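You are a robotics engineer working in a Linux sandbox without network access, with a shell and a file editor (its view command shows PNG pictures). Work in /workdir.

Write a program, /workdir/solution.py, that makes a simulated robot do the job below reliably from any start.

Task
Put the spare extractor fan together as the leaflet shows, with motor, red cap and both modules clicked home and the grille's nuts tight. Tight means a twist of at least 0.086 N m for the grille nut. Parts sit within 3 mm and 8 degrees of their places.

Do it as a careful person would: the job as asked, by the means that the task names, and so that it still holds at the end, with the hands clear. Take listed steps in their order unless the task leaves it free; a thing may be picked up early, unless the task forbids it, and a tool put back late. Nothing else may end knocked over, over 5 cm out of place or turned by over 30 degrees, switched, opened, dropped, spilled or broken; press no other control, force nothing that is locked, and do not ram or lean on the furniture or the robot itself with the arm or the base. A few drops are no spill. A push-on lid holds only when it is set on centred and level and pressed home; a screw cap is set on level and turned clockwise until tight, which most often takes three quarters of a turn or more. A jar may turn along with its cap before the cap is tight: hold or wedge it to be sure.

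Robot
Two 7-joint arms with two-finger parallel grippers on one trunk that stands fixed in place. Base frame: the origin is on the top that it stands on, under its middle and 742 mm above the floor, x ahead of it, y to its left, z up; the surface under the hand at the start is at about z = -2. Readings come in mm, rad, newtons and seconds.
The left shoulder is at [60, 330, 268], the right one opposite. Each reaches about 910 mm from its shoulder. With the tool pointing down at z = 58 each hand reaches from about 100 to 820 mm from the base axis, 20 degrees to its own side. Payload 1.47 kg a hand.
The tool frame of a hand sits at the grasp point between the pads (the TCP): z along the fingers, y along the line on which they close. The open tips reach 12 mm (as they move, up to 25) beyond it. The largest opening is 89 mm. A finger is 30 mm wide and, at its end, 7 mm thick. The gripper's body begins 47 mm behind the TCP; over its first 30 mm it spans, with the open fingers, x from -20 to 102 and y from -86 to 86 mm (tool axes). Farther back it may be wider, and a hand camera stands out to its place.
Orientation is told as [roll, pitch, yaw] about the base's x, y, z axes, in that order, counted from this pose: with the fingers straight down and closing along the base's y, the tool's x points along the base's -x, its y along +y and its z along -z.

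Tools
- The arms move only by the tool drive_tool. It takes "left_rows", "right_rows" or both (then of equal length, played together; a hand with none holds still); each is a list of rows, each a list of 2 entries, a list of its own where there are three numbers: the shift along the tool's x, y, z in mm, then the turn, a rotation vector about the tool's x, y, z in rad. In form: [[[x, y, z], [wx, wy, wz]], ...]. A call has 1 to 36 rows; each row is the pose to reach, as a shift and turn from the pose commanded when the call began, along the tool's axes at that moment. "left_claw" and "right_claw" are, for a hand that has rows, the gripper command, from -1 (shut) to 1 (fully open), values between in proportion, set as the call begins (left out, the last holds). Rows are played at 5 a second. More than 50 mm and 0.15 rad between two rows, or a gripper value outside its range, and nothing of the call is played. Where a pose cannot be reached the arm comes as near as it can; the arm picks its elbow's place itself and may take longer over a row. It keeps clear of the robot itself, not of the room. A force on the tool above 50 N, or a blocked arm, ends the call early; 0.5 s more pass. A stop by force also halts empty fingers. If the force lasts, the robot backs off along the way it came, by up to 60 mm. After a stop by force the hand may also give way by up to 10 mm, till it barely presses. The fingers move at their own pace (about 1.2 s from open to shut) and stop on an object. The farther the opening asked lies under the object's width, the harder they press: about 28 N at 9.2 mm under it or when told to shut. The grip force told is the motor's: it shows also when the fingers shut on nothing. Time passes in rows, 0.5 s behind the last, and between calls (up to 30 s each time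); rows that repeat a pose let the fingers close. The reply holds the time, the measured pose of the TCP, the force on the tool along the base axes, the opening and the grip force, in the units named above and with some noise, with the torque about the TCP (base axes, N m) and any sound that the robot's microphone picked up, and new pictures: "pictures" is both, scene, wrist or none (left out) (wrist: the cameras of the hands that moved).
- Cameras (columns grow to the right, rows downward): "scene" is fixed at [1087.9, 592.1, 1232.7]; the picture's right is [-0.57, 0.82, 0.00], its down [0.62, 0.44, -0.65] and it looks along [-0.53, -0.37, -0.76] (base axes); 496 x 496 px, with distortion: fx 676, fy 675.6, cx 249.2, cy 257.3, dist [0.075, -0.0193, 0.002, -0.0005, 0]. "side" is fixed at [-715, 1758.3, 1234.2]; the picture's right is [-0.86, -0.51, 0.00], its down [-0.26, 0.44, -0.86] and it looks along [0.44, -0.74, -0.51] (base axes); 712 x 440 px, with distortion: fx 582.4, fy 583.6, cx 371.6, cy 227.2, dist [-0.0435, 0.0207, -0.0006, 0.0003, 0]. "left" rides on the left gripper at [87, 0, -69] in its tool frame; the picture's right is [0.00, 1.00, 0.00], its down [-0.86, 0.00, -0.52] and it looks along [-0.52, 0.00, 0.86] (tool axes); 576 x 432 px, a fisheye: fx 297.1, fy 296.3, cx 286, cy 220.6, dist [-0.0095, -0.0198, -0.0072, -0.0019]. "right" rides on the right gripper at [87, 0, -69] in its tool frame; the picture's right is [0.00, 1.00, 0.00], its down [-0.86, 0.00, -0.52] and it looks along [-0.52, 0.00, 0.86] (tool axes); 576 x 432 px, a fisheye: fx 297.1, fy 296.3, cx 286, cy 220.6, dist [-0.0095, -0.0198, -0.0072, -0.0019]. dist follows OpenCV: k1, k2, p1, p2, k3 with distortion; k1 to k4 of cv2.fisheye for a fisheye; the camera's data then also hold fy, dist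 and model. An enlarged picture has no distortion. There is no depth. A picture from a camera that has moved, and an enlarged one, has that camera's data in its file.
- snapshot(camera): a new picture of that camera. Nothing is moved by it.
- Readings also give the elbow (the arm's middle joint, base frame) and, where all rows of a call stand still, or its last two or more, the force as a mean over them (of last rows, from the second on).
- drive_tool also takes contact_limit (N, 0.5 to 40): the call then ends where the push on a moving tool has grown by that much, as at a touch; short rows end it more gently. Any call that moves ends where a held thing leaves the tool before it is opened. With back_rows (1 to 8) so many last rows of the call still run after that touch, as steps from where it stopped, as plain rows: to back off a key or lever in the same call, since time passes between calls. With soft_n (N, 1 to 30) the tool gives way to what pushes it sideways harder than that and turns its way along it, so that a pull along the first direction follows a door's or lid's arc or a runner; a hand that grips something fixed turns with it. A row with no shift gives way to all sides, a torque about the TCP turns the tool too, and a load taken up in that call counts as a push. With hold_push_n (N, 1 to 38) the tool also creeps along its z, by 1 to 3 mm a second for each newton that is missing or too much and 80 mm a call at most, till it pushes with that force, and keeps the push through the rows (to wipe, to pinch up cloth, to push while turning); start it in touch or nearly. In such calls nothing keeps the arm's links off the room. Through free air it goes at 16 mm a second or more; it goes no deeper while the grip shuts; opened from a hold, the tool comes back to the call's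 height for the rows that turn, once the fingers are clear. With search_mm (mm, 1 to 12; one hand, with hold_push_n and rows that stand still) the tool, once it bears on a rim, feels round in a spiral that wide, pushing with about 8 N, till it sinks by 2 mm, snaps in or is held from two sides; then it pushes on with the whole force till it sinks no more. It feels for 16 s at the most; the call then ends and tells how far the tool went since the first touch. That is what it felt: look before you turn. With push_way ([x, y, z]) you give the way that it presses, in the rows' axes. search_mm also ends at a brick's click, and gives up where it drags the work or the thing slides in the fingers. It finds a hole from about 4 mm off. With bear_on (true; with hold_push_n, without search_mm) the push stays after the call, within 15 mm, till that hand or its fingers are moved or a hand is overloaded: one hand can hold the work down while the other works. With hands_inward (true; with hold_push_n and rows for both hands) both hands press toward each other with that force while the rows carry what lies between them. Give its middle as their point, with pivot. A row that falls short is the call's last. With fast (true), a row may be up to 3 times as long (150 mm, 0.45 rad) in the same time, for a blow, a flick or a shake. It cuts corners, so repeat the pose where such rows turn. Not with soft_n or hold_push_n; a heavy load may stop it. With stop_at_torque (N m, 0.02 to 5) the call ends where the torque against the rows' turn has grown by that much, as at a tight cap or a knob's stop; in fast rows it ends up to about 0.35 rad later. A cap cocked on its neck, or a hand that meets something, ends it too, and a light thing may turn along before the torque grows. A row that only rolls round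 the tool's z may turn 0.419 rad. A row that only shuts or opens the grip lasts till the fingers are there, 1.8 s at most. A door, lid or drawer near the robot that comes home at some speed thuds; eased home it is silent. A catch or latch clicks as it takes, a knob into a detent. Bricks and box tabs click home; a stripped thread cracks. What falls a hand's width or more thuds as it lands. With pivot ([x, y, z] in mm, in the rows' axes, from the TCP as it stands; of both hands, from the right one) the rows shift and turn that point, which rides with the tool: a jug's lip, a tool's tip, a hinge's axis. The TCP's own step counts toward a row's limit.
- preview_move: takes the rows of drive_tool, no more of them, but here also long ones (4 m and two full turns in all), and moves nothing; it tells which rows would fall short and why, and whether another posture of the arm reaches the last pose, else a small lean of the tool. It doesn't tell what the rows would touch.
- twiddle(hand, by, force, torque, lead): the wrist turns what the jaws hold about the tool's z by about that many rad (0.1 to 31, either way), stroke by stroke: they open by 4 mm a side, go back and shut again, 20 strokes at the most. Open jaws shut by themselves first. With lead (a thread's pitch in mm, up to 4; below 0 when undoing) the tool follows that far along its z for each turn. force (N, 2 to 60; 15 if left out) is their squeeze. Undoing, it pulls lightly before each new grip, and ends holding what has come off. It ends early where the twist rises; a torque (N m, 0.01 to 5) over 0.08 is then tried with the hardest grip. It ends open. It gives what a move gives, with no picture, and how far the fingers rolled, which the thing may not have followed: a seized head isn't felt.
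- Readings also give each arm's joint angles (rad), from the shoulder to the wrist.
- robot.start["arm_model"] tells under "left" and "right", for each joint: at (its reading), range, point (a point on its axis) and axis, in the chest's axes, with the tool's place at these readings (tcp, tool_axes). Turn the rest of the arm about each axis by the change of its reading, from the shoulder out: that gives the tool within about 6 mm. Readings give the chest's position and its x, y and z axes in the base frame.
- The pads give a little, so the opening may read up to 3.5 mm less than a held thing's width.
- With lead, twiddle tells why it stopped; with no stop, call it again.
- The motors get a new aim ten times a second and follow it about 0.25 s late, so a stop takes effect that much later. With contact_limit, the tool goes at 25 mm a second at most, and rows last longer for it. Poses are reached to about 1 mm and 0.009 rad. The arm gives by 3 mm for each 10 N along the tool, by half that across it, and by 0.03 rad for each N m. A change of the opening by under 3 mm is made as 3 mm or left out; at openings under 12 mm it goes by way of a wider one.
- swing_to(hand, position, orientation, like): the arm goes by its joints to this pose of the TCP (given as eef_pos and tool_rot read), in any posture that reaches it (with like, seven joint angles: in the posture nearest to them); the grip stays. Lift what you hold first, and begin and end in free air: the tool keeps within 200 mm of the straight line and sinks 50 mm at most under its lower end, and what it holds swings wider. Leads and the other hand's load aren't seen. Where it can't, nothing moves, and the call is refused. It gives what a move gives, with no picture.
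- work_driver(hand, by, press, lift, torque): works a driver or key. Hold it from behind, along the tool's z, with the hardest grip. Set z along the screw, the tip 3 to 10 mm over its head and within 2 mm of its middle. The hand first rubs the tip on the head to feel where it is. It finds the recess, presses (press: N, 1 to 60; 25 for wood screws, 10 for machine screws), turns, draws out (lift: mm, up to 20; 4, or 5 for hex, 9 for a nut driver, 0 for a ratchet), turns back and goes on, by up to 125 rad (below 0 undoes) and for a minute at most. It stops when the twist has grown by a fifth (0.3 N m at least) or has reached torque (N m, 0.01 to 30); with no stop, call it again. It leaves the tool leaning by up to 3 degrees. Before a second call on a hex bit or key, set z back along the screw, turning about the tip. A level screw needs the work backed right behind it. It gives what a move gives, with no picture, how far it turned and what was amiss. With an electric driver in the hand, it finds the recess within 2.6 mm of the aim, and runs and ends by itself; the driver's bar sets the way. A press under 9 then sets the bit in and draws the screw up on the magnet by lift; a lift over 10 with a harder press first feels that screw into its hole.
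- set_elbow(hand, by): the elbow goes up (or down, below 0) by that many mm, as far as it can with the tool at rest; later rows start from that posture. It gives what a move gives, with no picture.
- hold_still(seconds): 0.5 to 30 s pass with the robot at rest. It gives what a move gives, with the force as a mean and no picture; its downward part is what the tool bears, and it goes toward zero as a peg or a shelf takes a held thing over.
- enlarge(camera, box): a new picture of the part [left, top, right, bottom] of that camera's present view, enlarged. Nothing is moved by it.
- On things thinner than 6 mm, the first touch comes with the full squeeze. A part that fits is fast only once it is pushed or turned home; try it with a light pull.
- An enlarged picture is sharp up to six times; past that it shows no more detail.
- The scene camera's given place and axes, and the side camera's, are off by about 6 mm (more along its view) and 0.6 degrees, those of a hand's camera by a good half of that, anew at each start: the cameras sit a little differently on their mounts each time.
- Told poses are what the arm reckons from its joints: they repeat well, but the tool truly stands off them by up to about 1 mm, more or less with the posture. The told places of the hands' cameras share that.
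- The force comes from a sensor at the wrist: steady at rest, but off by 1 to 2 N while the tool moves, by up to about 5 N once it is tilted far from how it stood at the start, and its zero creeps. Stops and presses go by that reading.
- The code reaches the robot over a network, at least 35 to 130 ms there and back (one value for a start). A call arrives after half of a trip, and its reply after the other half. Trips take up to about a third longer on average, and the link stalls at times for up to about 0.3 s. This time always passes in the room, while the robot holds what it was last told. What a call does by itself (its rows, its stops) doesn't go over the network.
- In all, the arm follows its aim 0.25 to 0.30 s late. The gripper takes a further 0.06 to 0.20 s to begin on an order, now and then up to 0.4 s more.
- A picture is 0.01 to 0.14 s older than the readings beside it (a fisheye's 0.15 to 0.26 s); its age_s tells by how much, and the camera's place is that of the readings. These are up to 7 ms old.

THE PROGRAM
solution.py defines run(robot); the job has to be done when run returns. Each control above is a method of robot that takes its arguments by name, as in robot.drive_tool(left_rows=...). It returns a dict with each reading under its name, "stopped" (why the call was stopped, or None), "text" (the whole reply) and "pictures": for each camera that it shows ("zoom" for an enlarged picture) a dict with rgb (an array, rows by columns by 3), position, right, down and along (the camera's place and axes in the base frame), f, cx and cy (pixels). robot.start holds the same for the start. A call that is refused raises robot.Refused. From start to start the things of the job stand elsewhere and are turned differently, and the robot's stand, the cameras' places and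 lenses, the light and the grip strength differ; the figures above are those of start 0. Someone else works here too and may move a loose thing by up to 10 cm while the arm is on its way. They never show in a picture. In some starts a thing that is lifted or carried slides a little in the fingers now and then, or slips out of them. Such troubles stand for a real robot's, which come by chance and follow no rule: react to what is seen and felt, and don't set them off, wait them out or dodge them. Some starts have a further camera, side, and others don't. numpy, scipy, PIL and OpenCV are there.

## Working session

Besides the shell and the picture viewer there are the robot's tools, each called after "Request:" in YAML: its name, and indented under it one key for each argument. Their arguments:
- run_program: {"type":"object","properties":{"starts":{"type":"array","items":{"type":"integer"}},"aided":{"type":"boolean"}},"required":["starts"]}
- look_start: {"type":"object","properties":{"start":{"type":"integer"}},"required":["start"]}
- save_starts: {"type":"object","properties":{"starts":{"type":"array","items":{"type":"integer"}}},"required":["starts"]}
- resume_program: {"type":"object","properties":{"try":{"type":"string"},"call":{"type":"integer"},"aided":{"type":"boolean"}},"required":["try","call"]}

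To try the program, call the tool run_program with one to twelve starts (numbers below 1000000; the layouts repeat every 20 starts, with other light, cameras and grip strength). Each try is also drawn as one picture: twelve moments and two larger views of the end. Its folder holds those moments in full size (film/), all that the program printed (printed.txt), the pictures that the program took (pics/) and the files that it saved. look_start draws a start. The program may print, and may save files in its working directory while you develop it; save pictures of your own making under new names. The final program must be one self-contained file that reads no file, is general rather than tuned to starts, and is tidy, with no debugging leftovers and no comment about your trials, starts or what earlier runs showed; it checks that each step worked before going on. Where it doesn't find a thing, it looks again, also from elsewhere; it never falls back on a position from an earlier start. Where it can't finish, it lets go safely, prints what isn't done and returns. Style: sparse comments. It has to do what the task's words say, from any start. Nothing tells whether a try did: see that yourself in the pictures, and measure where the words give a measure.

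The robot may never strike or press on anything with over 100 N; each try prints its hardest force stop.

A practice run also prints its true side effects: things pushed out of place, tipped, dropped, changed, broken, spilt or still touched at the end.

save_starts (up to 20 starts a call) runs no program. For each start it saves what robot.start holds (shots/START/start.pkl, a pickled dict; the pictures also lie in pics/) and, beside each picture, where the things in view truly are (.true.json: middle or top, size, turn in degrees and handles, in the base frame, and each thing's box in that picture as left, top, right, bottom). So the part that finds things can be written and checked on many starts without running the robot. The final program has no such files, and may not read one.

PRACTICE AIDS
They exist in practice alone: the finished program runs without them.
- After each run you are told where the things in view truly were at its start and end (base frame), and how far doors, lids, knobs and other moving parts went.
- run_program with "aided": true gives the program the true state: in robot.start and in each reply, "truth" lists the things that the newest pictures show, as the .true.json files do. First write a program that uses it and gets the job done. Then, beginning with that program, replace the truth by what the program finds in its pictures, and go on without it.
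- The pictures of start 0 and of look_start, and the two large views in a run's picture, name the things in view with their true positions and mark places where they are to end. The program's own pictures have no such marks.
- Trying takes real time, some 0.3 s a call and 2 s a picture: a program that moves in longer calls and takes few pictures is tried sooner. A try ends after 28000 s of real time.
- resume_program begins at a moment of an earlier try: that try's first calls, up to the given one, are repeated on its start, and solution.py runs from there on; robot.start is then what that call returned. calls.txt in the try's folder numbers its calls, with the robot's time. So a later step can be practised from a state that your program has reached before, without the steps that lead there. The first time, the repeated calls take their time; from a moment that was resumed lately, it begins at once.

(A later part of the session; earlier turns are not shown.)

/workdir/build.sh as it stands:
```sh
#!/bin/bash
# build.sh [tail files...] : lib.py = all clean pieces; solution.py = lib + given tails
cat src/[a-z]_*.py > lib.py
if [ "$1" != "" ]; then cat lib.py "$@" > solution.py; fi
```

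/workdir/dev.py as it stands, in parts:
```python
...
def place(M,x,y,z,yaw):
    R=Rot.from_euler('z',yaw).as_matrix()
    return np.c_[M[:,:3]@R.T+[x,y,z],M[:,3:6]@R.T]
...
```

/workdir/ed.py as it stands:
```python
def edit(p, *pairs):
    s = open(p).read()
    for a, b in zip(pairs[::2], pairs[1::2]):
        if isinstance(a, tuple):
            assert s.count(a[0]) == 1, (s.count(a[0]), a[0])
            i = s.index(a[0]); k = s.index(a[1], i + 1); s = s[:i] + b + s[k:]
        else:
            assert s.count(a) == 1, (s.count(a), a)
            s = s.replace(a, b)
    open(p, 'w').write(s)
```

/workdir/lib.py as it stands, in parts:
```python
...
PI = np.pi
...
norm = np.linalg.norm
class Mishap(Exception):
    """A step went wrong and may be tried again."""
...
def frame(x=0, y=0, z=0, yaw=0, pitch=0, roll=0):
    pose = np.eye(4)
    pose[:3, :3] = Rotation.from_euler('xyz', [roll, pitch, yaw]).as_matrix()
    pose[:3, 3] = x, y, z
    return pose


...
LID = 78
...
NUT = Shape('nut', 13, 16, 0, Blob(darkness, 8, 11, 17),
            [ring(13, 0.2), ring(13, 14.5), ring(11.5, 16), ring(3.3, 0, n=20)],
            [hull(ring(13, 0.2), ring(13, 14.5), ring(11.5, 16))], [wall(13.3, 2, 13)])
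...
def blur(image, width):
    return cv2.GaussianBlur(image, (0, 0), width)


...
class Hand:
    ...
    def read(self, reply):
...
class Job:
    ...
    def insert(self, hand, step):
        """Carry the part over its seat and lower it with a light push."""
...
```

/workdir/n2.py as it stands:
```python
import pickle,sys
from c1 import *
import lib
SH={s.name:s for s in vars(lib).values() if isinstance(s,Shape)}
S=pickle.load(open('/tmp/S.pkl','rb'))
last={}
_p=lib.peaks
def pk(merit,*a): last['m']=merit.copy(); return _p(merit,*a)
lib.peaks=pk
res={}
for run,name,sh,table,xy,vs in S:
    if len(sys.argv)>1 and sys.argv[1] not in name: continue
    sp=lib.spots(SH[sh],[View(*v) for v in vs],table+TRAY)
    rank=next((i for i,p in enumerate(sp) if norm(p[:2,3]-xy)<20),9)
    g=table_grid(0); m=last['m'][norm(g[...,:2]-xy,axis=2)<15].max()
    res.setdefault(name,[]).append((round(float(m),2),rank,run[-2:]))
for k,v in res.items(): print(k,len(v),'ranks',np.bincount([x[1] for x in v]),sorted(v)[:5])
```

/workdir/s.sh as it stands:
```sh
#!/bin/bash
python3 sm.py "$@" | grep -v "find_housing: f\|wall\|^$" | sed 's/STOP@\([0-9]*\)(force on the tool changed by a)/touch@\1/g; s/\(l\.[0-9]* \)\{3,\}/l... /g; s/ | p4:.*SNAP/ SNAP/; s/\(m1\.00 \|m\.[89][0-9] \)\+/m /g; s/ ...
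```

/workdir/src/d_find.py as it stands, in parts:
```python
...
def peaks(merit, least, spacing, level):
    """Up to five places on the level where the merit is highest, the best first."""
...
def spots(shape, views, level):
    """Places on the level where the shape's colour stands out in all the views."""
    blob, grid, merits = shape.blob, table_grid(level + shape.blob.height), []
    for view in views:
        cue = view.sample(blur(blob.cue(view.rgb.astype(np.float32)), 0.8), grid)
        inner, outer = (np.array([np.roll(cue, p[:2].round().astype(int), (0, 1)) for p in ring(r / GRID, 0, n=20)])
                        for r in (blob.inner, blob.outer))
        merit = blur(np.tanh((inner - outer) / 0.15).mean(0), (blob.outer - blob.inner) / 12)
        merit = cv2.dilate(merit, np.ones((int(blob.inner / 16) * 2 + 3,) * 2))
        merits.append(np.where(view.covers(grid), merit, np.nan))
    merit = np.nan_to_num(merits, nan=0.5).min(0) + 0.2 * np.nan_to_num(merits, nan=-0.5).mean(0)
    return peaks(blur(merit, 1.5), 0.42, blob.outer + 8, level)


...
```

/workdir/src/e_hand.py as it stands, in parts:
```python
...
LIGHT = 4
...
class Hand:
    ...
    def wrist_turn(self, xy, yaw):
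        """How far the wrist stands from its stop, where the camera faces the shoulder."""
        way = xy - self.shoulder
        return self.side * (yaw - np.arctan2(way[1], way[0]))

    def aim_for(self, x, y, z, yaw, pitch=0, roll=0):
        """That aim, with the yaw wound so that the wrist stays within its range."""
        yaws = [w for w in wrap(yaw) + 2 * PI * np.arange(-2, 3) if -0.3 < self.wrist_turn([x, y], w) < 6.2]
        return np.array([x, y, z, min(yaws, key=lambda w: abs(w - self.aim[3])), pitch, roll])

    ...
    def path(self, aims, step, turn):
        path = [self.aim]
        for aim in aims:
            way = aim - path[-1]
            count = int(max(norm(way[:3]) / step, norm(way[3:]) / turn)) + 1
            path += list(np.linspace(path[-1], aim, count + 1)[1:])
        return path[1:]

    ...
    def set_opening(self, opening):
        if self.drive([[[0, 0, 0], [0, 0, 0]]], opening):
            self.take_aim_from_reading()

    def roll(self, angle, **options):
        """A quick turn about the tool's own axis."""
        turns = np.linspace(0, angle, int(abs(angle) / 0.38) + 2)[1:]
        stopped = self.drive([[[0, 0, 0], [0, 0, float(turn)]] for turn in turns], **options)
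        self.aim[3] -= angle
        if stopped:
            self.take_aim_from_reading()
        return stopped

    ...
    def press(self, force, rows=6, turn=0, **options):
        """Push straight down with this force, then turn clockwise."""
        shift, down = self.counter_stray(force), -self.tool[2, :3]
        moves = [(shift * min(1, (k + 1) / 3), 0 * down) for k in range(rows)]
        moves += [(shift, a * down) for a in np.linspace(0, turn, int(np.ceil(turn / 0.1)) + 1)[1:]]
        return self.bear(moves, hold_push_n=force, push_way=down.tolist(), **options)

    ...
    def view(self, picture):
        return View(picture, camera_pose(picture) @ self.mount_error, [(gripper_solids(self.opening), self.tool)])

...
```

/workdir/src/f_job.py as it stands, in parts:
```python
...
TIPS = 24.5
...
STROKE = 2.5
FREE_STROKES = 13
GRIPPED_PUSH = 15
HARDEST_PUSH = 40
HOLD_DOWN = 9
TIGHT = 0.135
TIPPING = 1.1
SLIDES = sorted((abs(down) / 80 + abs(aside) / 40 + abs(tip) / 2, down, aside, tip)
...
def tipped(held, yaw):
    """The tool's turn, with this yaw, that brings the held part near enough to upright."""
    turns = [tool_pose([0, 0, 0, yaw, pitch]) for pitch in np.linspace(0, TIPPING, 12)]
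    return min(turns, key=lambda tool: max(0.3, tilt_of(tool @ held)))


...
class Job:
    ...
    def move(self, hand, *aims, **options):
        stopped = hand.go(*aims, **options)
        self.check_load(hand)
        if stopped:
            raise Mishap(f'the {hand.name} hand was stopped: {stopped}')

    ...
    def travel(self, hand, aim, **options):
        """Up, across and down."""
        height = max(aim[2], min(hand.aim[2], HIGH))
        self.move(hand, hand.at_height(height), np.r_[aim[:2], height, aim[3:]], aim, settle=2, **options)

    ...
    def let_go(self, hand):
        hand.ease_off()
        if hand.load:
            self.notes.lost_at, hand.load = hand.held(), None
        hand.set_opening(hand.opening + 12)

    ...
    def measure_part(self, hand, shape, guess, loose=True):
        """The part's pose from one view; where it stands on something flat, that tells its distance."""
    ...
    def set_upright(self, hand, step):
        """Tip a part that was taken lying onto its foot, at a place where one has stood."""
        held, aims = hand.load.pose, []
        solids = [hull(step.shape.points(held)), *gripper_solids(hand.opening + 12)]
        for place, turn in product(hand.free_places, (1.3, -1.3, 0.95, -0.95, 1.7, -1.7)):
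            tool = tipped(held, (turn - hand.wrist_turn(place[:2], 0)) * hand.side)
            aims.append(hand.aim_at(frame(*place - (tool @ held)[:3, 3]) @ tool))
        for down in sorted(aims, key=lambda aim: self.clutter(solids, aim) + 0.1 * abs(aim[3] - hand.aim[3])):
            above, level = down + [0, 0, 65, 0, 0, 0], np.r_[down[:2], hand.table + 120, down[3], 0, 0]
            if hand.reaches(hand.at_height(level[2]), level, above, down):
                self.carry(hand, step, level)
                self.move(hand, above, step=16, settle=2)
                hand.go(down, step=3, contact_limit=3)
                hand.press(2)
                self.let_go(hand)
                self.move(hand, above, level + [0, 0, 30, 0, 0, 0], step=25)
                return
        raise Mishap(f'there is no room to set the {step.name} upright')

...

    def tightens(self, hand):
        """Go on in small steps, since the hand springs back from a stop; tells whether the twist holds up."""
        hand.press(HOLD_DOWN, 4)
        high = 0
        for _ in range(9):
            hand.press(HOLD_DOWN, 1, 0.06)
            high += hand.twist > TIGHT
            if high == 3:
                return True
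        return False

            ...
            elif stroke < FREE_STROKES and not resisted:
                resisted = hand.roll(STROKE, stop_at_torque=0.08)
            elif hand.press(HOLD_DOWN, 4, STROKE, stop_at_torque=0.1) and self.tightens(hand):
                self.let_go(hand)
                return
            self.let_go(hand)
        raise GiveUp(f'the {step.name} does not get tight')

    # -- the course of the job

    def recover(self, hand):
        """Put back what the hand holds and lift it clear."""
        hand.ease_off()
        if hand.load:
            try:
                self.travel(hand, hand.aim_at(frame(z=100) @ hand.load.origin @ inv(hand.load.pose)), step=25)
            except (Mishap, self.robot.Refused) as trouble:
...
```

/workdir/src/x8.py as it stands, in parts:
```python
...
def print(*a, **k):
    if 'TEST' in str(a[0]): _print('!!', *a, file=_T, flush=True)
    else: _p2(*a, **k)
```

View /workdir/v/m.png

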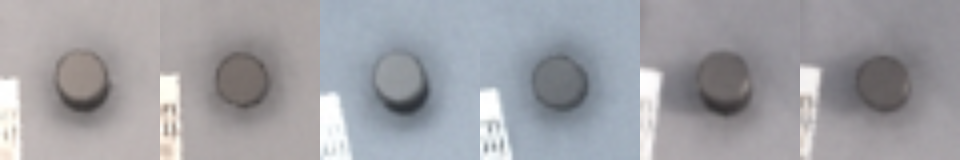

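```bash
cd /workdir && cat > /tmp/e.py <<'E'
import sys; sys.path.insert(0,'/workdir')
from ed import edit
edit('src/d_find.py',
'''    return peaks(blur(merit, 1.5), 0.42, blob.outer + 8, level)
''',
'''    distance = norm((grid - np.mean([view.eye for view in views], 0))[..., :2], axis=2)
    return peaks(blur(merit, 1.5) - (distance - 200).clip(0) / 700, 0.42, blob.outer + 8, level)
''',
'''"""Places on the level where the shape's colour stands out in all the views."""''',
'''"""Places on the level where the shape's colour stands out in all the views; far ones count less."""''')
edit('src/e_hand.py',
'''        self.aim[3] -= angle
''',
'''        roll, pitch, _ = Rotation.from_matrix((frame(*self.aim) @ frame(yaw=-angle))[:3, :3]).as_euler('xyz')
        self.aim = np.r_[self.aim[:3], self.aim[3] - angle, pitch, roll]
''')
E
python3 /tmp/e.py && ./build.sh src/devtail.py; python3 n2.py; grep -h "stop_at_torque=0.1.*stopped" -A10 runs/030_start67/trace.txt | tail -11 | cut -c1-130
```

```text
impeller 15 ranks [15] [(1.12, 0, '10'), (1.12, 0, '65'), (1.13, 0, '13'), (1.13, 0, '61'), (1.13, 0, '66')]
red cap 16 ranks [16] [(1.12, 0, '66'), (1.12, 0, '70'), (1.13, 0, '15'), (1.13, 0, '17'), (1.13, 0, '63')]
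damp sensor module 15 ranks [15] [(0.94, 0, '61'), (0.95, 0, '10'), (0.98, 0, '15'), (1.01, 0, '66'), (1.02, 0, '63')]
timer module 16 ranks [16] [(1.06, 0, '13'), (1.06, 0, '67'), (1.07, 0, '17'), (1.08, 0, '66'), (1.08, 0, '73')]
grille 16 ranks [16] [(1.09, 0, '62'), (1.1, 0, '13'), (1.1, 0, '17'), (1.1, 0, '73'), (1.1, 0, '77')]
first nut 15 ranks [13  2] [(0.57, 1, '65'), (0.83, 0, '61'), (0.89, 0, '62'), (0.89, 0, '75'), (0.92, 0, '13')]
second nut 15 ranks [12  3] [(0.6, 1, '61'), (0.67, 1, '66'), (0.7, 1, '67'), (0.71, 0, '69'), (0.74, 0, '71')]
458 R  rows=29 hold_push_n=9 stop_at_torque=0.1 > 380.6 -137.7 107.6 | -0.009 0.002 -0.763 F 0.4 0.2 -0.3 Tz -0.05 w 25.6 g 27.7 t
459 R  rows=4 hold_push_n=9 > 381.1 -137.4 107.5 | -0.004 -0.002 -0.761 F -0.6 -1.3 9.0 Tz 0.0 w 25.6 g 27.9 t 757.9
460 R  rows=2 hold_push_n=9 > 381.1 -137.4 107.4 | 0.0 0.002 -0.811 F -0.1 -0.5 9.2 Tz 0.11 w 25.6 g 28.1 t 759.0
461 R  rows=2 hold_push_n=9 > 381.1 -137.3 107.3 | 0.0 0.002 -0.871 F -0.1 -0.9 9.4 Tz 0.14 w 25.6 g 27.7 t 760.0
462 R  rows=2 hold_push_n=9 > 381.2 -137.2 107.2 | 0.002 -0.005 -0.936 F 0.5 -0.8 8.8 Tz 0.14 w 25.2 g 28.1 t 761.0
463 R  rows=2 hold_push_n=9 > 381.2 -137.0 107.0 | 0.002 0.0 -0.993 F 0.3 -1.3 8.6 Tz 0.14 w 25.6 g 27.9 t 762.1
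464 R  rows=6 hold_push_n=1 > 380.4 -137.5 107.1 | -0.002 0.002 -1.002 F 0.63 0.53 1.47 Tz 0.01 w 25.6 g 28.2 t 763.9
465 R  rows=1 claw=-0.16 > 380.4 -137.3 107.1 | -0.007 -0.005 -1.002 F 0.12 0.28 -0.01 Tz -0.01 w 37.6 g 0.0 t 765.1
466 R  rows=5 > 380.8 -137.5 190.2 | -0.007 0.0 -1.002 F -0.21 0.21 0.2 Tz -0.01 w 37.6 g 0.1 t 766.8
!! The fan is put together.
== recover left
```

```bash
cd /workdir && python3 - <<'E'
import re,glob
for f in sorted(glob.glob('runs/030_*/trace.txt')+glob.glob('runs/023_*/trace.txt')):
    L=open(f).read().split('\n')
    out=[]
    for i,l in enumerate(L):
        if l.startswith('== screw_tight'):
            j=next(k for k in range(i+1,len(L)) if L[k].startswith(('==','!!')))
            seg=L[i:j]
            tz=[x.split('Tz')[1].split()[0].replace('0.','.') for x in seg if 'rows=2 hold_push_n=9' in x]
            z=[x.split('Tz')[1].split()[0] for x in seg if 'claw' in x][-1]
            out.append(' '.join(tz)+f' ({z})')
    print(f[9:16],' | '.join(out), [l.split()[-2] for l in L if 'locate_housing grille' in l])
E
```

```text
start10 .19 .22 .25 (0.0) | .17 .2 .23 (-0.01) ['-7.2', '-10.5']
start13 .15 .21 .23 (-0.02) | .1 .12 .12 .17 .24 .25 (-0.03) ['1.7', '0.1']
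start15 .11 .19 .12 .17 .13 .18 (0.0) | .11 .2 .21 .3 (-0.01) ['8.4', '7.4']
start17 .1 .19 .17 .08 .13 .15 (0.0) | .08 .17 .17 .16 (-0.02) ['-11.6', '-14.9']
start61 .1 .13 .16 .25 .27 (0.0) | .14 .16 .19 (0.01) ['-5.8', '-8.4']
start62 .18 .24 .27 (0.04) | .16 .18 .18 (0.04) ['6.0', '3.5']
start63 .17 .21 .25 (-0.02) | .14 .18 .18 (-0.01) ['2.2', '1.4']
start65 .13 .12 .16 .25 .22 (0.01) | .11 .15 .23 .27 (0.01) ['20.3', '18.5']
start66  (-0.01) | .13 .16 .23 .17 (-0.01) | .07 .09 .2 .25 .29 (-0.03) ['-4.2', '-6.1', '-13.8']
start67 .19 .21 .21 (-0.01) | .11 .14 .14 .14 (-0.01) ['-5.1', '-6.2']
start69 .15 .14 .17 (-0.01) | .12 .18 .19 .23 (0.0) ['0.4', '-0.6']
start70 .15 .23 .14 (-0.02) | .08 .09 .16 .09 .14 .16 (-0.02) ['-6.7', '-8.7']
start71 .16 .18 .12 .15 (0.01) | .18 .21 .18 (0.02) ['4.9', '3.4']
start73 .12 .21 .23 .26 (-0.01) | .13 .15 .19 .22 (-0.02) ['2.0', '1.3']
start75 .14 .11 .13 .18 .16 (-0.01) | .12 .19 .26 .23 (0.0) ['8.8', '7.3']
start77 .18 .19 .15 (0.0) | .18 .19 .18 (0.0) ['-13.7', '-16.3']
```

```bash
cd /workdir && cat > /tmp/e.py <<'E'
import sys; sys.path.insert(0,'/workdir')
from ed import edit
edit('src/f_job.py',
'FREE_STROKES = 13\n', 'THREAD_PITCH = 1\n',
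'TIGHT = 0.135\n', 'TIGHT = 0.086\n',
('    def tightens(self, hand):', '    # -- the course of the job'),
'''    def tightens(self, hand, idle_twist):
        """Go on in small steps, since the hand springs back from a stop; tells whether the twist holds up."""
        hand.press(HOLD_DOWN, 4)
        proof = 0
        for _ in range(9):
            hand.press(HOLD_DOWN, 1, 0.06)
            proof += sum(hand.twist - idle_twist > margin * TIGHT for margin in (1.25, 1.6))
            if proof >= 5:
                return True
        return False

    def measure_nut(self, hand, xy, slack):
        """Where a nut is on its stud, and how far it still stands over the grille."""
        lid = hand.table + LID
        self.travel(hand, np.r_[xy, lid + 24 + TIPS, hand.aim[3], 0, 0], opening=60)
        nut = self.measure_part(hand, NUT, frame(*xy, lid + slack), loose=False)
        return nut[:2, 3], nut[2, 3] - lid

    def screw_tight(self, hand, step):
        """Run the nut down and tighten it; the push keeps the fan from turning along."""
        xy, slack = self.measure_nut(hand, (self.housing @ step.seat)[:2, 3], 5)
        start = hand.aim_for(*xy, hand.table + LID + 6 + TIPS, hand.yaw_for(xy, 0.15))
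        tight = False
        for stroke in range(40):
            hand.roll(hand.aim[3] - start[3])
            self.move(hand, start)
            idle_twist = hand.twist
            hand.set_opening(14)
            if abs(hand.opening - 2 * NUT.radius) > 4:
                raise Mishap(f'the {step.name} is not on its stud')
            if slack < 1.2:
                tight = hand.press(HOLD_DOWN, 4, STROKE, stop_at_torque=0.1) and self.tightens(hand, idle_twist)
            elif stroke == 0:
                hand.press(LIGHT, 4, STROKE, stop_at_torque=0.08)
            elif hand.roll(STROKE, stop_at_torque=0.08):
                slack = 0
            slack -= THREAD_PITCH * STROKE / 2 / PI
            self.let_go(hand)
            if tight:
                break
        if not tight or self.measure_nut(hand, xy, 1)[1] > 3:
            raise Mishap(f'the {step.name} did not get tight on the grille')

''',
'''tipped(held, (turn - hand.wrist_turn(place[:2], 0)) * hand.side)''', '''tipped(held, hand.yaw_for(place[:2], turn))''')
edit('src/e_hand.py',
'''    def aim_for(self, x''',
'''    def yaw_for(self, xy, wrist_turn):
        return self.side * (wrist_turn - self.wrist_turn(xy, 0))

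    def aim_for(self, x''')
E
python3 /tmp/e.py && ./build.sh src/devtail.py && python3 -c "import lib" && ./s.sh 030_start62 030_start71 | cut -c1-200
```

```text
##### 030_start62
[31] motor: p.32 p.99 | G[0,-16,-151] m m.60 m.73 l.88 | l.89 h1.00 h=1.8 p15:1.6/14N SNAP(19N z52.9) 
[69] impeller: p.91 | G[0,0,36] m l.94 | l... h.96 h=0.5 
[96] red: p.92 | G[0,-16,-180] m l1.00 | l.95 h.98 h=1.7 p15:1.5/14N SNAP(18N z91.5) 
[129] damp: p1.00 | G[0,0,96] m l.92 | l.94 h.95 h=13.6 p8:13.5/7N p8s:8.2/7N STOP@152(ank and bears again, or is hel) p15:4.6/14N SNAP(23N z88.0) 
[168] timer: p1.00 | G[0,-16,-84] m l.95 | l.95 h.99 h=10.4 p8:9.1/7N p15:5.3/14N SNAP(24N z87.8) 
[209] grille: p.92 | G[0,0,44] m l.97 | h1.00 l.95 l1.00 h=-0.3 
[241] first: p.87 | G[0,-7,-120] m l1.00 | l.85 l.94 h.99 h=6.3 p4:6.1/4N | m T@344r17=-0.06 0.18 0.24 0.27 
[351] second: p.96 | G[0,0,0] m l.94 | l.92 h.92 h=5.7 p4:5.4/3N | m T@453r17=-0.02 0.16 0.18 0.18 
!! The fan is put together. recover: recover: 
##### 030_start71
[30] motor: p.25 p.88 | G[0,0,31] m l.98 | l.96 h.99 h=2.0 p15:1.8/14N SNAP(18N z58.9) 
[68] impeller: p.86 | G[0,0,38] m l.88 | l.87 h.89 h=0.2 
[94] red: p.90 | G[0,-12,150] m l.97 | l.89 h1.00 h=6.8 p8:5.9/8N p8s:1.3/8N p15:1.3/15N SNAP(23N z97.8) 
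[131] damp: p.91 | G[0,0,8] m l.86 | l.98 h.99 h=8.8 p15:4.5/13N SNAP(16N z94.8) 
[164] timer: p1.00 | G[0,-16,-172] m l... | l... h.99 h=14.2 p8:14.2/8N p8s:8.6/7N STOP@186(ank and bears again, or is hel) p15:5.9/14N SNAP(28N z93.8) 
[205] grille: p.95 | G[0,0,21] m l.87 | h1.00 l.95 l.99 h=-0.1 
[235] first: p.94 | G[0,0,-30] m l.98 | l.93 h.99 h=6.2 p4:5.9/3N | m T@337r17=-0.09 0.16 0.18 0.12 0.15 
[345] second: p.24 p.83 | G[0,-21,-120] m l.96 | l.95 h.97 h=6.5 p4:6.0/3N | m T@448r17=0.07 0.18 0.21 0.18 
!! The fan is put together. recover: recover: 
```

Request:
run_program:
  starts: [100,104,108,112,114,116,118,119,102,105,106,111]

```text
start 100: the program ran to its end; ended at 775 s after 479 calls; force stops 0; side effects: none; picture: runs/031_start100/film.png
truly, at the start (base frame, mm): spare fan housing middle [346.0, 60.0, 39.0], turned -87.0 degrees; fan impeller middle [419.0, 393.0, 9.0], turned -83.0 degrees; fan grille middle [332.0, -208.0, 20.0], turned -81.0 degrees; fan motor middle [313.0, 262.0, 29.0], turned -83.0 degrees; impeller cap middle [306.0, 332.0, 6.0], turned -83.0 degrees; timer module middle [297.0, 401.0, 15.0], turned -83.0 degrees; damp sensor module middle [434.0, 278.0, 15.0], turned -83.0 degrees; grille nut middle [203.0, -177.0, 6.0], turned -81.0 degrees; grille nut middle [218.0, -276.0, 6.0], turned -81.0 degrees; fan leaflet middle [617.0, 66.0, 127.0], turned -95.0 degrees; fan cover tray middle [287.0, -215.0, 0.0], turned -81.0 degrees; fan parts tray middle [366.0, 335.0, 0.0], turned -83.0 degrees
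truly, at the end (base frame, mm): spare fan housing middle [344.0, 61.0, 39.0], turned -90.0 degrees; fan impeller middle [344.0, 62.0, 41.0], turned -90.0 degrees; fan grille middle [344.0, 62.0, 66.0], turned -90.0 degrees; fan motor middle [342.0, 61.0, 29.0], turned -90.0 degrees; impeller cap middle [344.0, 61.0, 60.0], turned -82.0 degrees; timer module middle [344.0, 134.0, 48.0], turned -90.0 degrees; damp sensor module middle [344.0, -12.0, 48.0], turned -89.0 degrees; grille nut middle [399.0, -13.0, 80.0], turned -91.0 degrees; grille nut middle [289.0, 135.0, 80.0], turned -2.0 degrees; fan parts tray middle [366.0, 335.0, 0.0], turned -83.0 degrees; fan cover tray middle [287.0, -215.0, 0.0], turned -81.0 degrees
Trying the second nut again: the nut is not where it was.
The fan is put together.
wall 1233 cpu 16

start 104: the program ran to its end; ended at 1011 s after 556 calls; force stops 0; side effects: none; picture: runs/031_start104/film.png
truly, at the start (base frame, mm): spare fan housing middle [374.0, -77.0, 41.0], turned 83.0 degrees; fan impeller middle [420.0, 232.0, 11.0], turned -95.0 degrees; fan grille middle [357.0, -370.0, 22.0], turned -100.0 degrees; fan motor middle [288.0, 127.0, 31.0], turned -95.0 degrees; impeller cap middle [296.0, 197.0, 7.0], turned -95.0 degrees; timer module middle [303.0, 267.0, 17.0], turned -95.0 degrees; damp sensor module middle [410.0, 116.0, 17.0], turned -95.0 degrees; grille nut middle [245.0, -298.0, 8.0], turned -100.0 degrees; grille nut middle [227.0, -397.0, 8.0], turned -100.0 degrees; fan cover tray middle [312.0, -362.0, 2.0], turned -100.0 degrees; fan leaflet middle [611.0, -86.0, 128.0], turned -91.0 degrees; fan parts tray middle [356.0, 187.0, 2.0], turned -95.0 degrees
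truly, at the end (base frame, mm): spare fan housing middle [371.0, -73.0, 41.0], turned 81.0 degrees; fan impeller middle [372.0, -74.0, 43.0], turned 133.0 degrees; fan grille middle [372.0, -73.0, 68.0], turned 80.0 degrees; fan motor middle [374.0, -74.0, 31.0], turned 81.0 degrees; impeller cap middle [371.0, -73.0, 62.0], turned -105.0 degrees; timer module middle [360.0, -145.0, 49.0], turned 81.0 degrees; damp sensor module middle [383.0, -1.0, 49.0], turned 81.0 degrees; grille nut middle [414.0, -155.0, 82.0], turned -52.0 degrees; grille nut middle [329.0, 8.0, 82.0], turned 4.0 degrees; fan cover tray middle [312.0, -362.0, 2.0], turned -100.0 degrees; fan parts tray middle [356.0, 186.0, 2.0], turned -95.0 degrees
Trying the impeller again: the impeller slipped out of the fingers.
Trying the grille again: the grille slipped out of the fingers.
Trying the grille again: the grille slipped out of the fingers.
The fan is put together.
wall 1546 cpu 57

start 108: the program ran to its end; ended at 762 s after 464 calls; force stops 0; side effects: none; picture: runs/031_start108/film.png
truly, at the start (base frame, mm): spare fan housing middle [330.0, 64.0, 39.0], turned -95.0 degrees; fan impeller middle [394.0, 367.0, 9.0], turned -94.0 degrees; fan grille middle [339.0, -212.0, 20.0], turned -103.0 degrees; fan motor middle [263.0, 260.0, 29.0], turned -94.0 degrees; impeller cap middle [271.0, 330.0, 6.0], turned -94.0 degrees; timer module middle [276.0, 400.0, 15.0], turned -94.0 degrees; damp sensor module middle [385.0, 252.0, 15.0], turned -94.0 degrees; grille nut middle [230.0, -136.0, 6.0], turned -103.0 degrees; grille nut middle [207.0, -233.0, 6.0], turned -103.0 degrees; fan leaflet middle [597.0, 85.0, 127.0], turned -89.0 degrees; fan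 cover tray middle [295.0, -202.0, 0.0], turned -103.0 degrees; fan parts tray middle [330.0, 321.0, 0.0], turned -94.0 degrees
truly, at the end (base frame, mm): spare fan housing middle [330.0, 60.0, 39.0], turned -97.0 degrees; fan impeller middle [330.0, 61.0, 41.0], turned -98.0 degrees; fan grille middle [329.0, 59.0, 66.0], turned -97.0 degrees; fan motor middle [327.0, 60.0, 29.0], turned -97.0 degrees; impeller cap middle [330.0, 60.0, 61.0], turned -101.0 degrees; timer module middle [339.0, 132.0, 48.0], turned -97.0 degrees; damp sensor module middle [321.0, -13.0, 48.0], turned -97.0 degrees; grille nut middle [375.0, -20.0, 80.0], turned -120.0 degrees; grille nut middle [284.0, 140.0, 80.0], turned -16.0 degrees; fan parts tray middle [330.0, 321.0, 0.0], turned -94.0 degrees; fan cover tray middle [295.0, -202.0, 0.0], turned -103.0 degrees
truly, parts that move: teal welcome box left back ear turns from 90 (shut) to 0 (open) degrees: 0 at the start, 0 to 0 on the way, 0 at the end; teal welcome box left outer wall turns from 90 (shut) to 0 (open) degrees: -0 at the start, -0 to -0 on the way, -0 at the end; teal welcome box left front ear turns from 90 (shut) to 0 (open) degrees: -0 at the start, -0 to -0 on the way, -0 at the end; teal welcome box left wall top turns from 90 (shut) to 0 (open) degrees: -0 at the start, -0 to -0 on the way, -0 at the end; teal welcome box left inner wall turns from 90 (shut) to 0 (open) degrees: -0 at the start, -0 to -0 on the way, -0 at the end
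The fan is put together.
wall 1268 cpu 16

start 112: the program ran to its end; ended at 777 s after 460 calls; force stops 0; side effects: none; picture: runs/031_start112/film.png
truly, at the start (base frame, mm): spare fan housing middle [348.0, -69.0, 45.0], turned -76.0 degrees; fan impeller middle [375.0, 254.0, 15.0], turned -82.0 degrees; fan grille middle [383.0, -344.0, 26.0], turned -88.0 degrees; fan motor middle [271.0, 122.0, 35.0], turned -82.0 degrees; impeller cap middle [263.0, 192.0, 12.0], turned -82.0 degrees; timer module middle [253.0, 261.0, 21.0], turned -82.0 degrees; damp sensor module middle [392.0, 140.0, 21.0], turned -82.0 degrees; grille nut middle [259.0, -298.0, 12.0], turned -88.0 degrees; grille nut middle [262.0, -398.0, 12.0], turned -88.0 degrees; fan cover tray middle [338.0, -345.0, 6.0], turned -88.0 degrees; fan leaflet middle [622.0, -25.0, 133.0], turned -85.0 degrees; fan parts tray middle [323.0, 196.0, 6.0], turned -82.0 degrees
truly, at the end (base frame, mm): spare fan housing middle [349.0, -72.0, 45.0], turned -76.0 degrees; fan impeller middle [348.0, -71.0, 47.0], turned -76.0 degrees; fan grille middle [349.0, -72.0, 72.0], turned -76.0 degrees; fan motor middle [347.0, -72.0, 35.0], turned -76.0 degrees; impeller cap middle [349.0, -72.0, 66.0], turned -84.0 degrees; timer module middle [332.0, -1.0, 53.0], turned -76.0 degrees; damp sensor module middle [366.0, -143.0, 53.0], turned -76.0 degrees; grille nut middle [278.0, -13.0, 86.0], turned -38.0 degrees; grille nut middle [420.0, -131.0, 86.0], turned -42.0 degrees; fan cover tray middle [338.0, -345.0, 6.0], turned -88.0 degrees; fan parts tray middle [323.0, 196.0, 6.0], turned -82.0 degrees
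The fan is put together.
wall 1259 cpu 14

start 114: the program ran to its end; ended at 773 s after 482 calls; force stops 0; side effects: none; picture: runs/031_start114/film.png
truly, at the start (base frame, mm): spare fan housing middle [343.0, 117.0, 38.0], turned -101.0 degrees; fan impeller middle [424.0, 419.0, 8.0], turned -89.0 degrees; fan grille middle [317.0, -141.0, 19.0], turned -83.0 degrees; fan motor middle [304.0, 301.0, 28.0], turned -89.0 degrees; impeller cap middle [305.0, 371.0, 5.0], turned -89.0 degrees; timer module middle [304.0, 441.0, 14.0], turned -89.0 degrees; damp sensor module middle [426.0, 303.0, 14.0], turned -89.0 degrees; grille nut middle [189.0, -105.0, 5.0], turned -83.0 degrees; grille nut middle [201.0, -205.0, 5.0], turned -83.0 degrees; fan leaflet middle [607.0, 81.0, 126.0], turned -95.0 degrees; fan parts tray middle [365.0, 367.0, -1.0], turned -89.0 degrees; fan cover tray middle [273.0, -146.0, -1.0], turned -83.0 degrees
truly, at the end (base frame, mm): spare fan housing middle [343.0, 117.0, 38.0], turned -103.0 degrees; fan impeller middle [343.0, 118.0, 40.0], turned -103.0 degrees; fan grille middle [343.0, 118.0, 65.0], turned -103.0 degrees; fan motor middle [340.0, 118.0, 28.0], turned -103.0 degrees; impeller cap middle [343.0, 117.0, 59.0], turned -87.0 degrees; timer module middle [359.0, 189.0, 47.0], turned -103.0 degrees; damp sensor module middle [326.0, 46.0, 46.0], turned -103.0 degrees; grille nut middle [380.0, 33.0, 79.0], turned -107.0 degrees; grille nut middle [305.0, 202.0, 79.0], turned 8.0 degrees; fan parts tray middle [365.0, 367.0, -1.0], turned -89.0 degrees; fan cover tray middle [273.0, -146.0, -1.0], turned -83.0 degrees
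Trying the damp sensor module again: the damp sensor module is not where it was.
The fan is put together.
wall 1247 cpu 15

start 116: the program ran to its end; ended at 780 s after 467 calls; force stops 0; side effects: none; picture: runs/031_start116/film.png
truly, at the start (base frame, mm): spare fan housing middle [361.0, 138.0, 45.0], turned -75.0 degrees; fan impeller middle [381.0, 436.0, 15.0], turned -86.0 degrees; fan grille middle [382.0, -170.0, 26.0], turned -99.0 degrees; fan motor middle [266.0, 313.0, 35.0], turned -86.0 degrees; impeller cap middle [264.0, 383.0, 12.0], turned -86.0 degrees; timer module middle [260.0, 453.0, 21.0], turned -86.0 degrees; damp sensor module middle [388.0, 321.0, 21.0], turned -86.0 degrees; grille nut middle [268.0, -101.0, 12.0], turned -99.0 degrees; grille nut middle [252.0, -200.0, 12.0], turned -99.0 degrees; fan leaflet middle [601.0, 71.0, 133.0], turned -86.0 degrees; fan parts tray middle [324.0, 382.0, 6.0], turned -86.0 degrees; fan cover tray middle [337.0, -163.0, 6.0], turned -99.0 degrees
truly, at the end (base frame, mm): spare fan housing middle [363.0, 137.0, 45.0], turned -77.0 degrees; fan impeller middle [363.0, 137.0, 47.0], turned -77.0 degrees; fan grille middle [363.0, 137.0, 72.0], turned -77.0 degrees; fan motor middle [360.0, 136.0, 35.0], turned -81.0 degrees; impeller cap middle [363.0, 137.0, 66.0], turned -89.0 degrees; timer module middle [347.0, 208.0, 53.0], turned -77.0 degrees; damp sensor module middle [379.0, 65.0, 53.0], turned -78.0 degrees; grille nut middle [432.0, 76.0, 86.0], turned -112.0 degrees; grille nut middle [293.0, 197.0, 86.0], turned -94.0 degrees; fan parts tray middle [324.0, 382.0, 6.0], turned -86.0 degrees; fan cover tray middle [337.0, -163.0, 6.0], turned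 -99.0 degrees
truly, parts that move: teal welcome box left wall top turns from 90 (shut) to 0 (open) degrees: -0 at the start, -0 to -0 on the way, -0 at the end; teal welcome box left inner wall turns from 90 (shut) to 0 (open) degrees: -0 at the start, -0 to -0 on the way, -0 at the end
The fan is put together.
wall 1252 cpu 15

start 118: the program ran to its end; ended at 814 s after 485 calls; force stops 0; side effects: none; picture: runs/031_start118/film.png
truly, at the start (base frame, mm): spare fan housing middle [330.0, 91.0, 40.0], turned -103.0 degrees; fan impeller middle [420.0, 379.0, 10.0], turned -94.0 degrees; fan grille middle [355.0, -197.0, 21.0], turned -92.0 degrees; fan motor middle [290.0, 272.0, 30.0], turned -94.0 degrees; impeller cap middle [297.0, 342.0, 7.0], turned -94.0 degrees; timer module middle [302.0, 412.0, 16.0], turned -94.0 degrees; damp sensor module middle [412.0, 264.0, 16.0], turned -94.0 degrees; grille nut middle [234.0, -142.0, 7.0], turned -92.0 degrees; grille nut middle [230.0, -242.0, 7.0], turned -92.0 degrees; fan leaflet middle [601.0, 41.0, 128.0], turned -95.0 degrees; fan cover tray middle [310.0, -195.0, 1.0], turned -92.0 degrees; fan parts tray middle [357.0, 333.0, 1.0], turned -94.0 degrees
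truly, at the end (base frame, mm): spare fan housing middle [328.0, 93.0, 40.0], turned -104.0 degrees; fan impeller middle [328.0, 94.0, 42.0], turned -103.0 degrees; fan grille middle [328.0, 93.0, 67.0], turned -104.0 degrees; fan motor middle [326.0, 93.0, 30.0], turned -104.0 degrees; impeller cap middle [328.0, 93.0, 62.0], turned -92.0 degrees; timer module middle [346.0, 164.0, 49.0], turned -104.0 degrees; damp sensor module middle [311.0, 22.0, 49.0], turned -104.0 degrees; grille nut middle [364.0, 8.0, 81.0], turned -97.0 degrees; grille nut middle [292.0, 178.0, 81.0], turned -71.0 degrees; fan parts tray middle [357.0, 333.0, 1.0], turned -94.0 degrees; fan cover tray middle [310.0, -195.0, 1.0], turned -92.0 degrees
truly, parts that move: teal welcome box left inner wall turns from 90 (shut) to 0 (open) degrees: -0 at the start, -0 to -0 on the way, -0 at the end
Trying the impeller again: the impeller is not where it was.
The fan is put together.
wall 1327 cpu 16

start 119: the program ran to its end; ended at 769 s after 472 calls; force stops 0; side effects: none; picture: runs/031_start119/film.png
truly, at the start (base frame, mm): spare fan housing middle [334.0, 34.0, 40.0], turned -100.0 degrees; fan impeller middle [440.0, 364.0, 10.0], turned -92.0 degrees; fan grille middle [340.0, -228.0, 21.0], turned -104.0 degrees; fan motor middle [314.0, 252.0, 30.0], turned -92.0 degrees; impeller cap middle [319.0, 322.0, 6.0], turned -92.0 degrees; timer module middle [321.0, 392.0, 16.0], turned -92.0 degrees; damp sensor module middle [436.0, 248.0, 16.0], turned -92.0 degrees; grille nut middle [233.0, -150.0, 7.0], turned -104.0 degrees; grille nut middle [209.0, -247.0, 7.0], turned -104.0 degrees; fan leaflet middle [607.0, -46.0, 127.0], turned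 -97.0 degrees; fan cover tray middle [297.0, -217.0, 1.0], turned -104.0 degrees; fan parts tray middle [379.0, 315.0, 1.0], turned -92.0 degrees
truly, at the end (base frame, mm): spare fan housing middle [334.0, 36.0, 40.0], turned -103.0 degrees; fan impeller middle [334.0, 36.0, 42.0], turned -103.0 degrees; fan grille middle [334.0, 37.0, 67.0], turned -102.0 degrees; fan motor middle [331.0, 36.0, 30.0], turned -103.0 degrees; impeller cap middle [334.0, 36.0, 61.0], turned -86.0 degrees; timer module middle [349.0, 107.0, 48.0], turned -102.0 degrees; damp sensor module middle [318.0, -35.0, 48.0], turned -102.0 degrees; grille nut middle [371.0, -48.0, 81.0], turned -110.0 degrees; grille nut middle [296.0, 120.0, 81.0], turned -25.0 degrees; fan parts tray middle [379.0, 315.0, 1.0], turned -92.0 degrees; fan cover tray middle [297.0, -217.0, 1.0], turned -104.0 degrees
truly, parts that move: teal welcome box left outer wall turns from 90 (shut) to 0 (open) degrees: -0 at the start, -0 to -0 on the way, -0 at the end; teal welcome box left wall top turns from 90 (shut) to 0 (open) degrees: -0 at the start, -0 to -0 on the way, -0 at the end; teal welcome box left inner wall turns from 90 (shut) to 0 (open) degrees: -0 at the start, -0 to -0 on the way, -0 at the end
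Trying the red cap again: the red cap is not where it was.
The fan is put together.
wall 1229 cpu 16

start 102: the program ran to its end; ended at 844 s after 483 calls; force stops 0; side effects: none; picture: runs/031_start102/film.png
truly, at the start (base frame, mm): spare fan housing middle [264.0, 93.0, 45.0], turned -84.0 degrees; fan impeller middle [312.0, 415.0, 15.0], turned -85.0 degrees; fan grille middle [351.0, -200.0, 26.0], turned -83.0 degrees; fan motor middle [201.0, 288.0, 35.0], turned -85.0 degrees; impeller cap middle [197.0, 358.0, 11.0], turned -85.0 degrees; timer module middle [190.0, 428.0, 21.0], turned -85.0 degrees; damp sensor module middle [323.0, 300.0, 21.0], turned -85.0 degrees; grille nut middle [223.0, -166.0, 12.0], turned -83.0 degrees; grille nut middle [235.0, -266.0, 12.0], turned -83.0 degrees; fan leaflet middle [534.0, 115.0, 132.0], turned -86.0 degrees; fan cover tray middle [306.0, -206.0, 6.0], turned -83.0 degrees; fan parts tray middle [257.0, 359.0, 6.0], turned -85.0 degrees
truly, at the end (base frame, mm): spare fan housing middle [263.0, 94.0, 45.0], turned -88.0 degrees; fan impeller middle [263.0, 95.0, 47.0], turned -88.0 degrees; fan grille middle [263.0, 94.0, 72.0], turned -88.0 degrees; fan motor middle [260.0, 94.0, 35.0], turned -88.0 degrees; impeller cap middle [263.0, 94.0, 66.0], turned -41.0 degrees; timer module middle [260.0, 167.0, 53.0], turned -88.0 degrees; damp sensor module middle [265.0, 21.0, 53.0], turned -89.0 degrees; grille nut middle [320.0, 22.0, 86.0], turned -91.0 degrees; grille nut middle [205.0, 166.0, 86.0], turned 13.0 degrees; fan parts tray middle [257.0, 359.0, 6.0], turned -85.0 degrees; fan cover tray middle [306.0, -206.0, 6.0], turned -83.0 degrees; fan leaflet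 middle [534.0, 115.0, 132.0], turned -86.0 degrees
Trying the red cap again: the red cap is not where it was.
The fan is put together.
wall 1354 cpu 17

start 105: the program ran to its end; ended at 762 s after 460 calls; force stops 0; side effects: none; picture: runs/031_start105/film.png
truly, at the start (base frame, mm): spare fan housing middle [308.0, 24.0, 39.0], turned -70.0 degrees; fan impeller middle [335.0, 341.0, 9.0], turned -84.0 degrees; fan grille middle [339.0, -283.0, 20.0], turned -87.0 degrees; fan motor middle [227.0, 212.0, 29.0], turned -84.0 degrees; impeller cap middle [221.0, 282.0, 6.0], turned -84.0 degrees; timer module middle [213.0, 351.0, 15.0], turned -84.0 degrees; damp sensor module middle [348.0, 226.0, 15.0], turned -84.0 degrees; grille nut middle [214.0, -239.0, 6.0], turned -87.0 degrees; grille nut middle [218.0, -339.0, 6.0], turned -87.0 degrees; fan leaflet middle [562.0, 84.0, 127.0], turned -84.0 degrees; fan parts tray middle [281.0, 284.0, 0.0], turned -84.0 degrees; fan cover tray middle [294.0, -285.0, 0.0], turned -87.0 degrees
truly, at the end (base frame, mm): spare fan housing middle [305.0, 23.0, 39.0], turned -72.0 degrees; fan impeller middle [305.0, 24.0, 41.0], turned -72.0 degrees; fan grille middle [305.0, 23.0, 66.0], turned -72.0 degrees; fan motor middle [303.0, 22.0, 29.0], turned -72.0 degrees; impeller cap middle [305.0, 23.0, 60.0], turned -81.0 degrees; timer module middle [283.0, 93.0, 48.0], turned -73.0 degrees; damp sensor module middle [327.0, -46.0, 48.0], turned -72.0 degrees; grille nut middle [230.0, 77.0, 80.0], turned 37.0 degrees; grille nut middle [380.0, -30.0, 80.0], turned -3.0 degrees; fan cover tray middle [294.0, -285.0, 0.0], turned -87.0 degrees; fan parts tray middle [281.0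, 284.0, 0.0], turned -84.0 degrees
truly, parts that move: teal welcome box left outer wall turns from 90 (shut) to 0 (open) degrees: -0 at the start, -0 to -0 on the way, -0 at the end; teal welcome box left wall top turns from 90 (shut) to 0 (open) degrees: -0 at the start, -0 to -0 on the way, -0 at the end; teal welcome box left inner wall turns from 90 (shut) to 0 (open) degrees: -0 at the start, -0 to -0 on the way, -0 at the end
The fan is put together.
wall 1252 cpu 16

start 106: the program ran to its end; ended at 774 s after 467 calls; force stops 0; side effects: none; picture: runs/031_start106/film.png
truly, at the start (base frame, mm): spare fan housing middle [315.0, 93.0, 41.0], turned -95.0 degrees; fan impeller middle [424.0, 385.0, 11.0], turned -100.0 degrees; fan grille middle [337.0, -210.0, 22.0], turned -102.0 degrees; fan motor middle [283.0, 293.0, 31.0], turned -100.0 degrees; impeller cap middle [298.0, 361.0, 8.0], turned -100.0 degrees; timer module middle [310.0, 430.0, 17.0], turned -100.0 degrees; damp sensor module middle [403.0, 271.0, 17.0], turned -100.0 degrees; grille nut middle [227.0, -135.0, 8.0], turned -102.0 degrees; grille nut middle [206.0, -233.0, 8.0], turned -102.0 degrees; fan parts tray middle [356.0, 346.0, 2.0], turned -100.0 degrees; fan leaflet middle [596.0, 61.0, 129.0], turned -96.0 degrees; fan cover tray middle [293.0, -200.0, 2.0], turned -102.0 degrees
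truly, at the end (base frame, mm): spare fan housing middle [315.0, 91.0, 41.0], turned -98.0 degrees; fan impeller middle [315.0, 92.0, 43.0], turned -98.0 degrees; fan grille middle [315.0, 90.0, 68.0], turned -98.0 degrees; fan motor middle [313.0, 91.0, 31.0], turned -98.0 degrees; impeller cap middle [315.0, 91.0, 62.0], turned -109.0 degrees; timer module middle [325.0, 163.0, 49.0], turned -98.0 degrees; damp sensor module middle [305.0, 18.0, 49.0], turned -98.0 degrees; grille nut middle [359.0, 10.0, 82.0], turned -120.0 degrees; grille nut middle [271.0, 171.0, 82.0], turned -15.0 degrees; fan parts tray middle [356.0, 346.0, 2.0], turned -100.0 degrees; fan cover tray middle [293.0, -200.0, 2.0], turned -102.0 degrees
truly, parts that move: teal welcome box left inner wall turns from 90 (shut) to 0 (open) degrees: -0 at the start, -0 to -0 on the way, -0 at the end
The fan is put together.
wall 1235 cpu 16

start 111: the program ran to its end; ended at 775 s after 470 calls; force stops 0; side effects: none; picture: runs/031_start111/film.png
truly, at the start (base frame, mm): spare fan housing middle [292.0, 18.0, 42.0], turned -86.0 degrees; fan impeller middle [329.0, 352.0, 12.0], turned -82.0 degrees; fan grille middle [332.0, -274.0, 23.0], turned -106.0 degrees; fan motor middle [224.0, 221.0, 32.0], turned -82.0 degrees; impeller cap middle [217.0, 290.0, 9.0], turned -82.0 degrees; timer module middle [207.0, 360.0, 18.0], turned -82.0 degrees; damp sensor module middle [346.0, 238.0, 18.0], turned -82.0 degrees; grille nut middle [228.0, -191.0, 9.0], turned -106.0 degrees; grille nut middle [200.0, -287.0, 9.0], turned -106.0 degrees; fan cover tray middle [289.0, -261.0, 3.0], turned -106.0 degrees; fan leaflet middle [557.0, 45.0, 130.0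], turned -88.0 degrees; fan parts tray middle [277.0, 294.0, 3.0], turned -82.0 degrees
truly, at the end (base frame, mm): spare fan housing middle [285.0, 19.0, 42.0], turned -88.0 degrees; fan impeller middle [285.0, 20.0, 44.0], turned -88.0 degrees; fan grille middle [285.0, 19.0, 69.0], turned -87.0 degrees; fan motor middle [282.0, 19.0, 32.0], turned -88.0 degrees; impeller cap middle [285.0, 19.0, 63.0], turned -110.0 degrees; timer module middle [282.0, 92.0, 51.0], turned -88.0 degrees; damp sensor module middle [287.0, -54.0, 50.0], turned -88.0 degrees; grille nut middle [227.0, 91.0, 83.0], turned -99.0 degrees; grille nut middle [342.0, -53.0, 83.0], turned -5.0 degrees; fan parts tray middle [277.0, 294.0, 3.0], turned -82.0 degrees; fan cover tray middle [289.0, -261.0, 3.0], turned -106.0 degrees
truly, parts that move: teal welcome box left outer wall turns from 90 (shut) to 0 (open) degrees: -0 at the start, -0 to -0 on the way, -0 at the end; teal welcome box left wall top turns from 90 (shut) to 0 (open) degrees: -0 at the start, -0 to -0 on the way, -0 at the end; teal welcome box left inner wall turns from 90 (shut) to 0 (open) degrees: -0 at the start, -0 to -0 on the way, -0 at the end
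The fan is put together.
wall 1257 cpu 16
```

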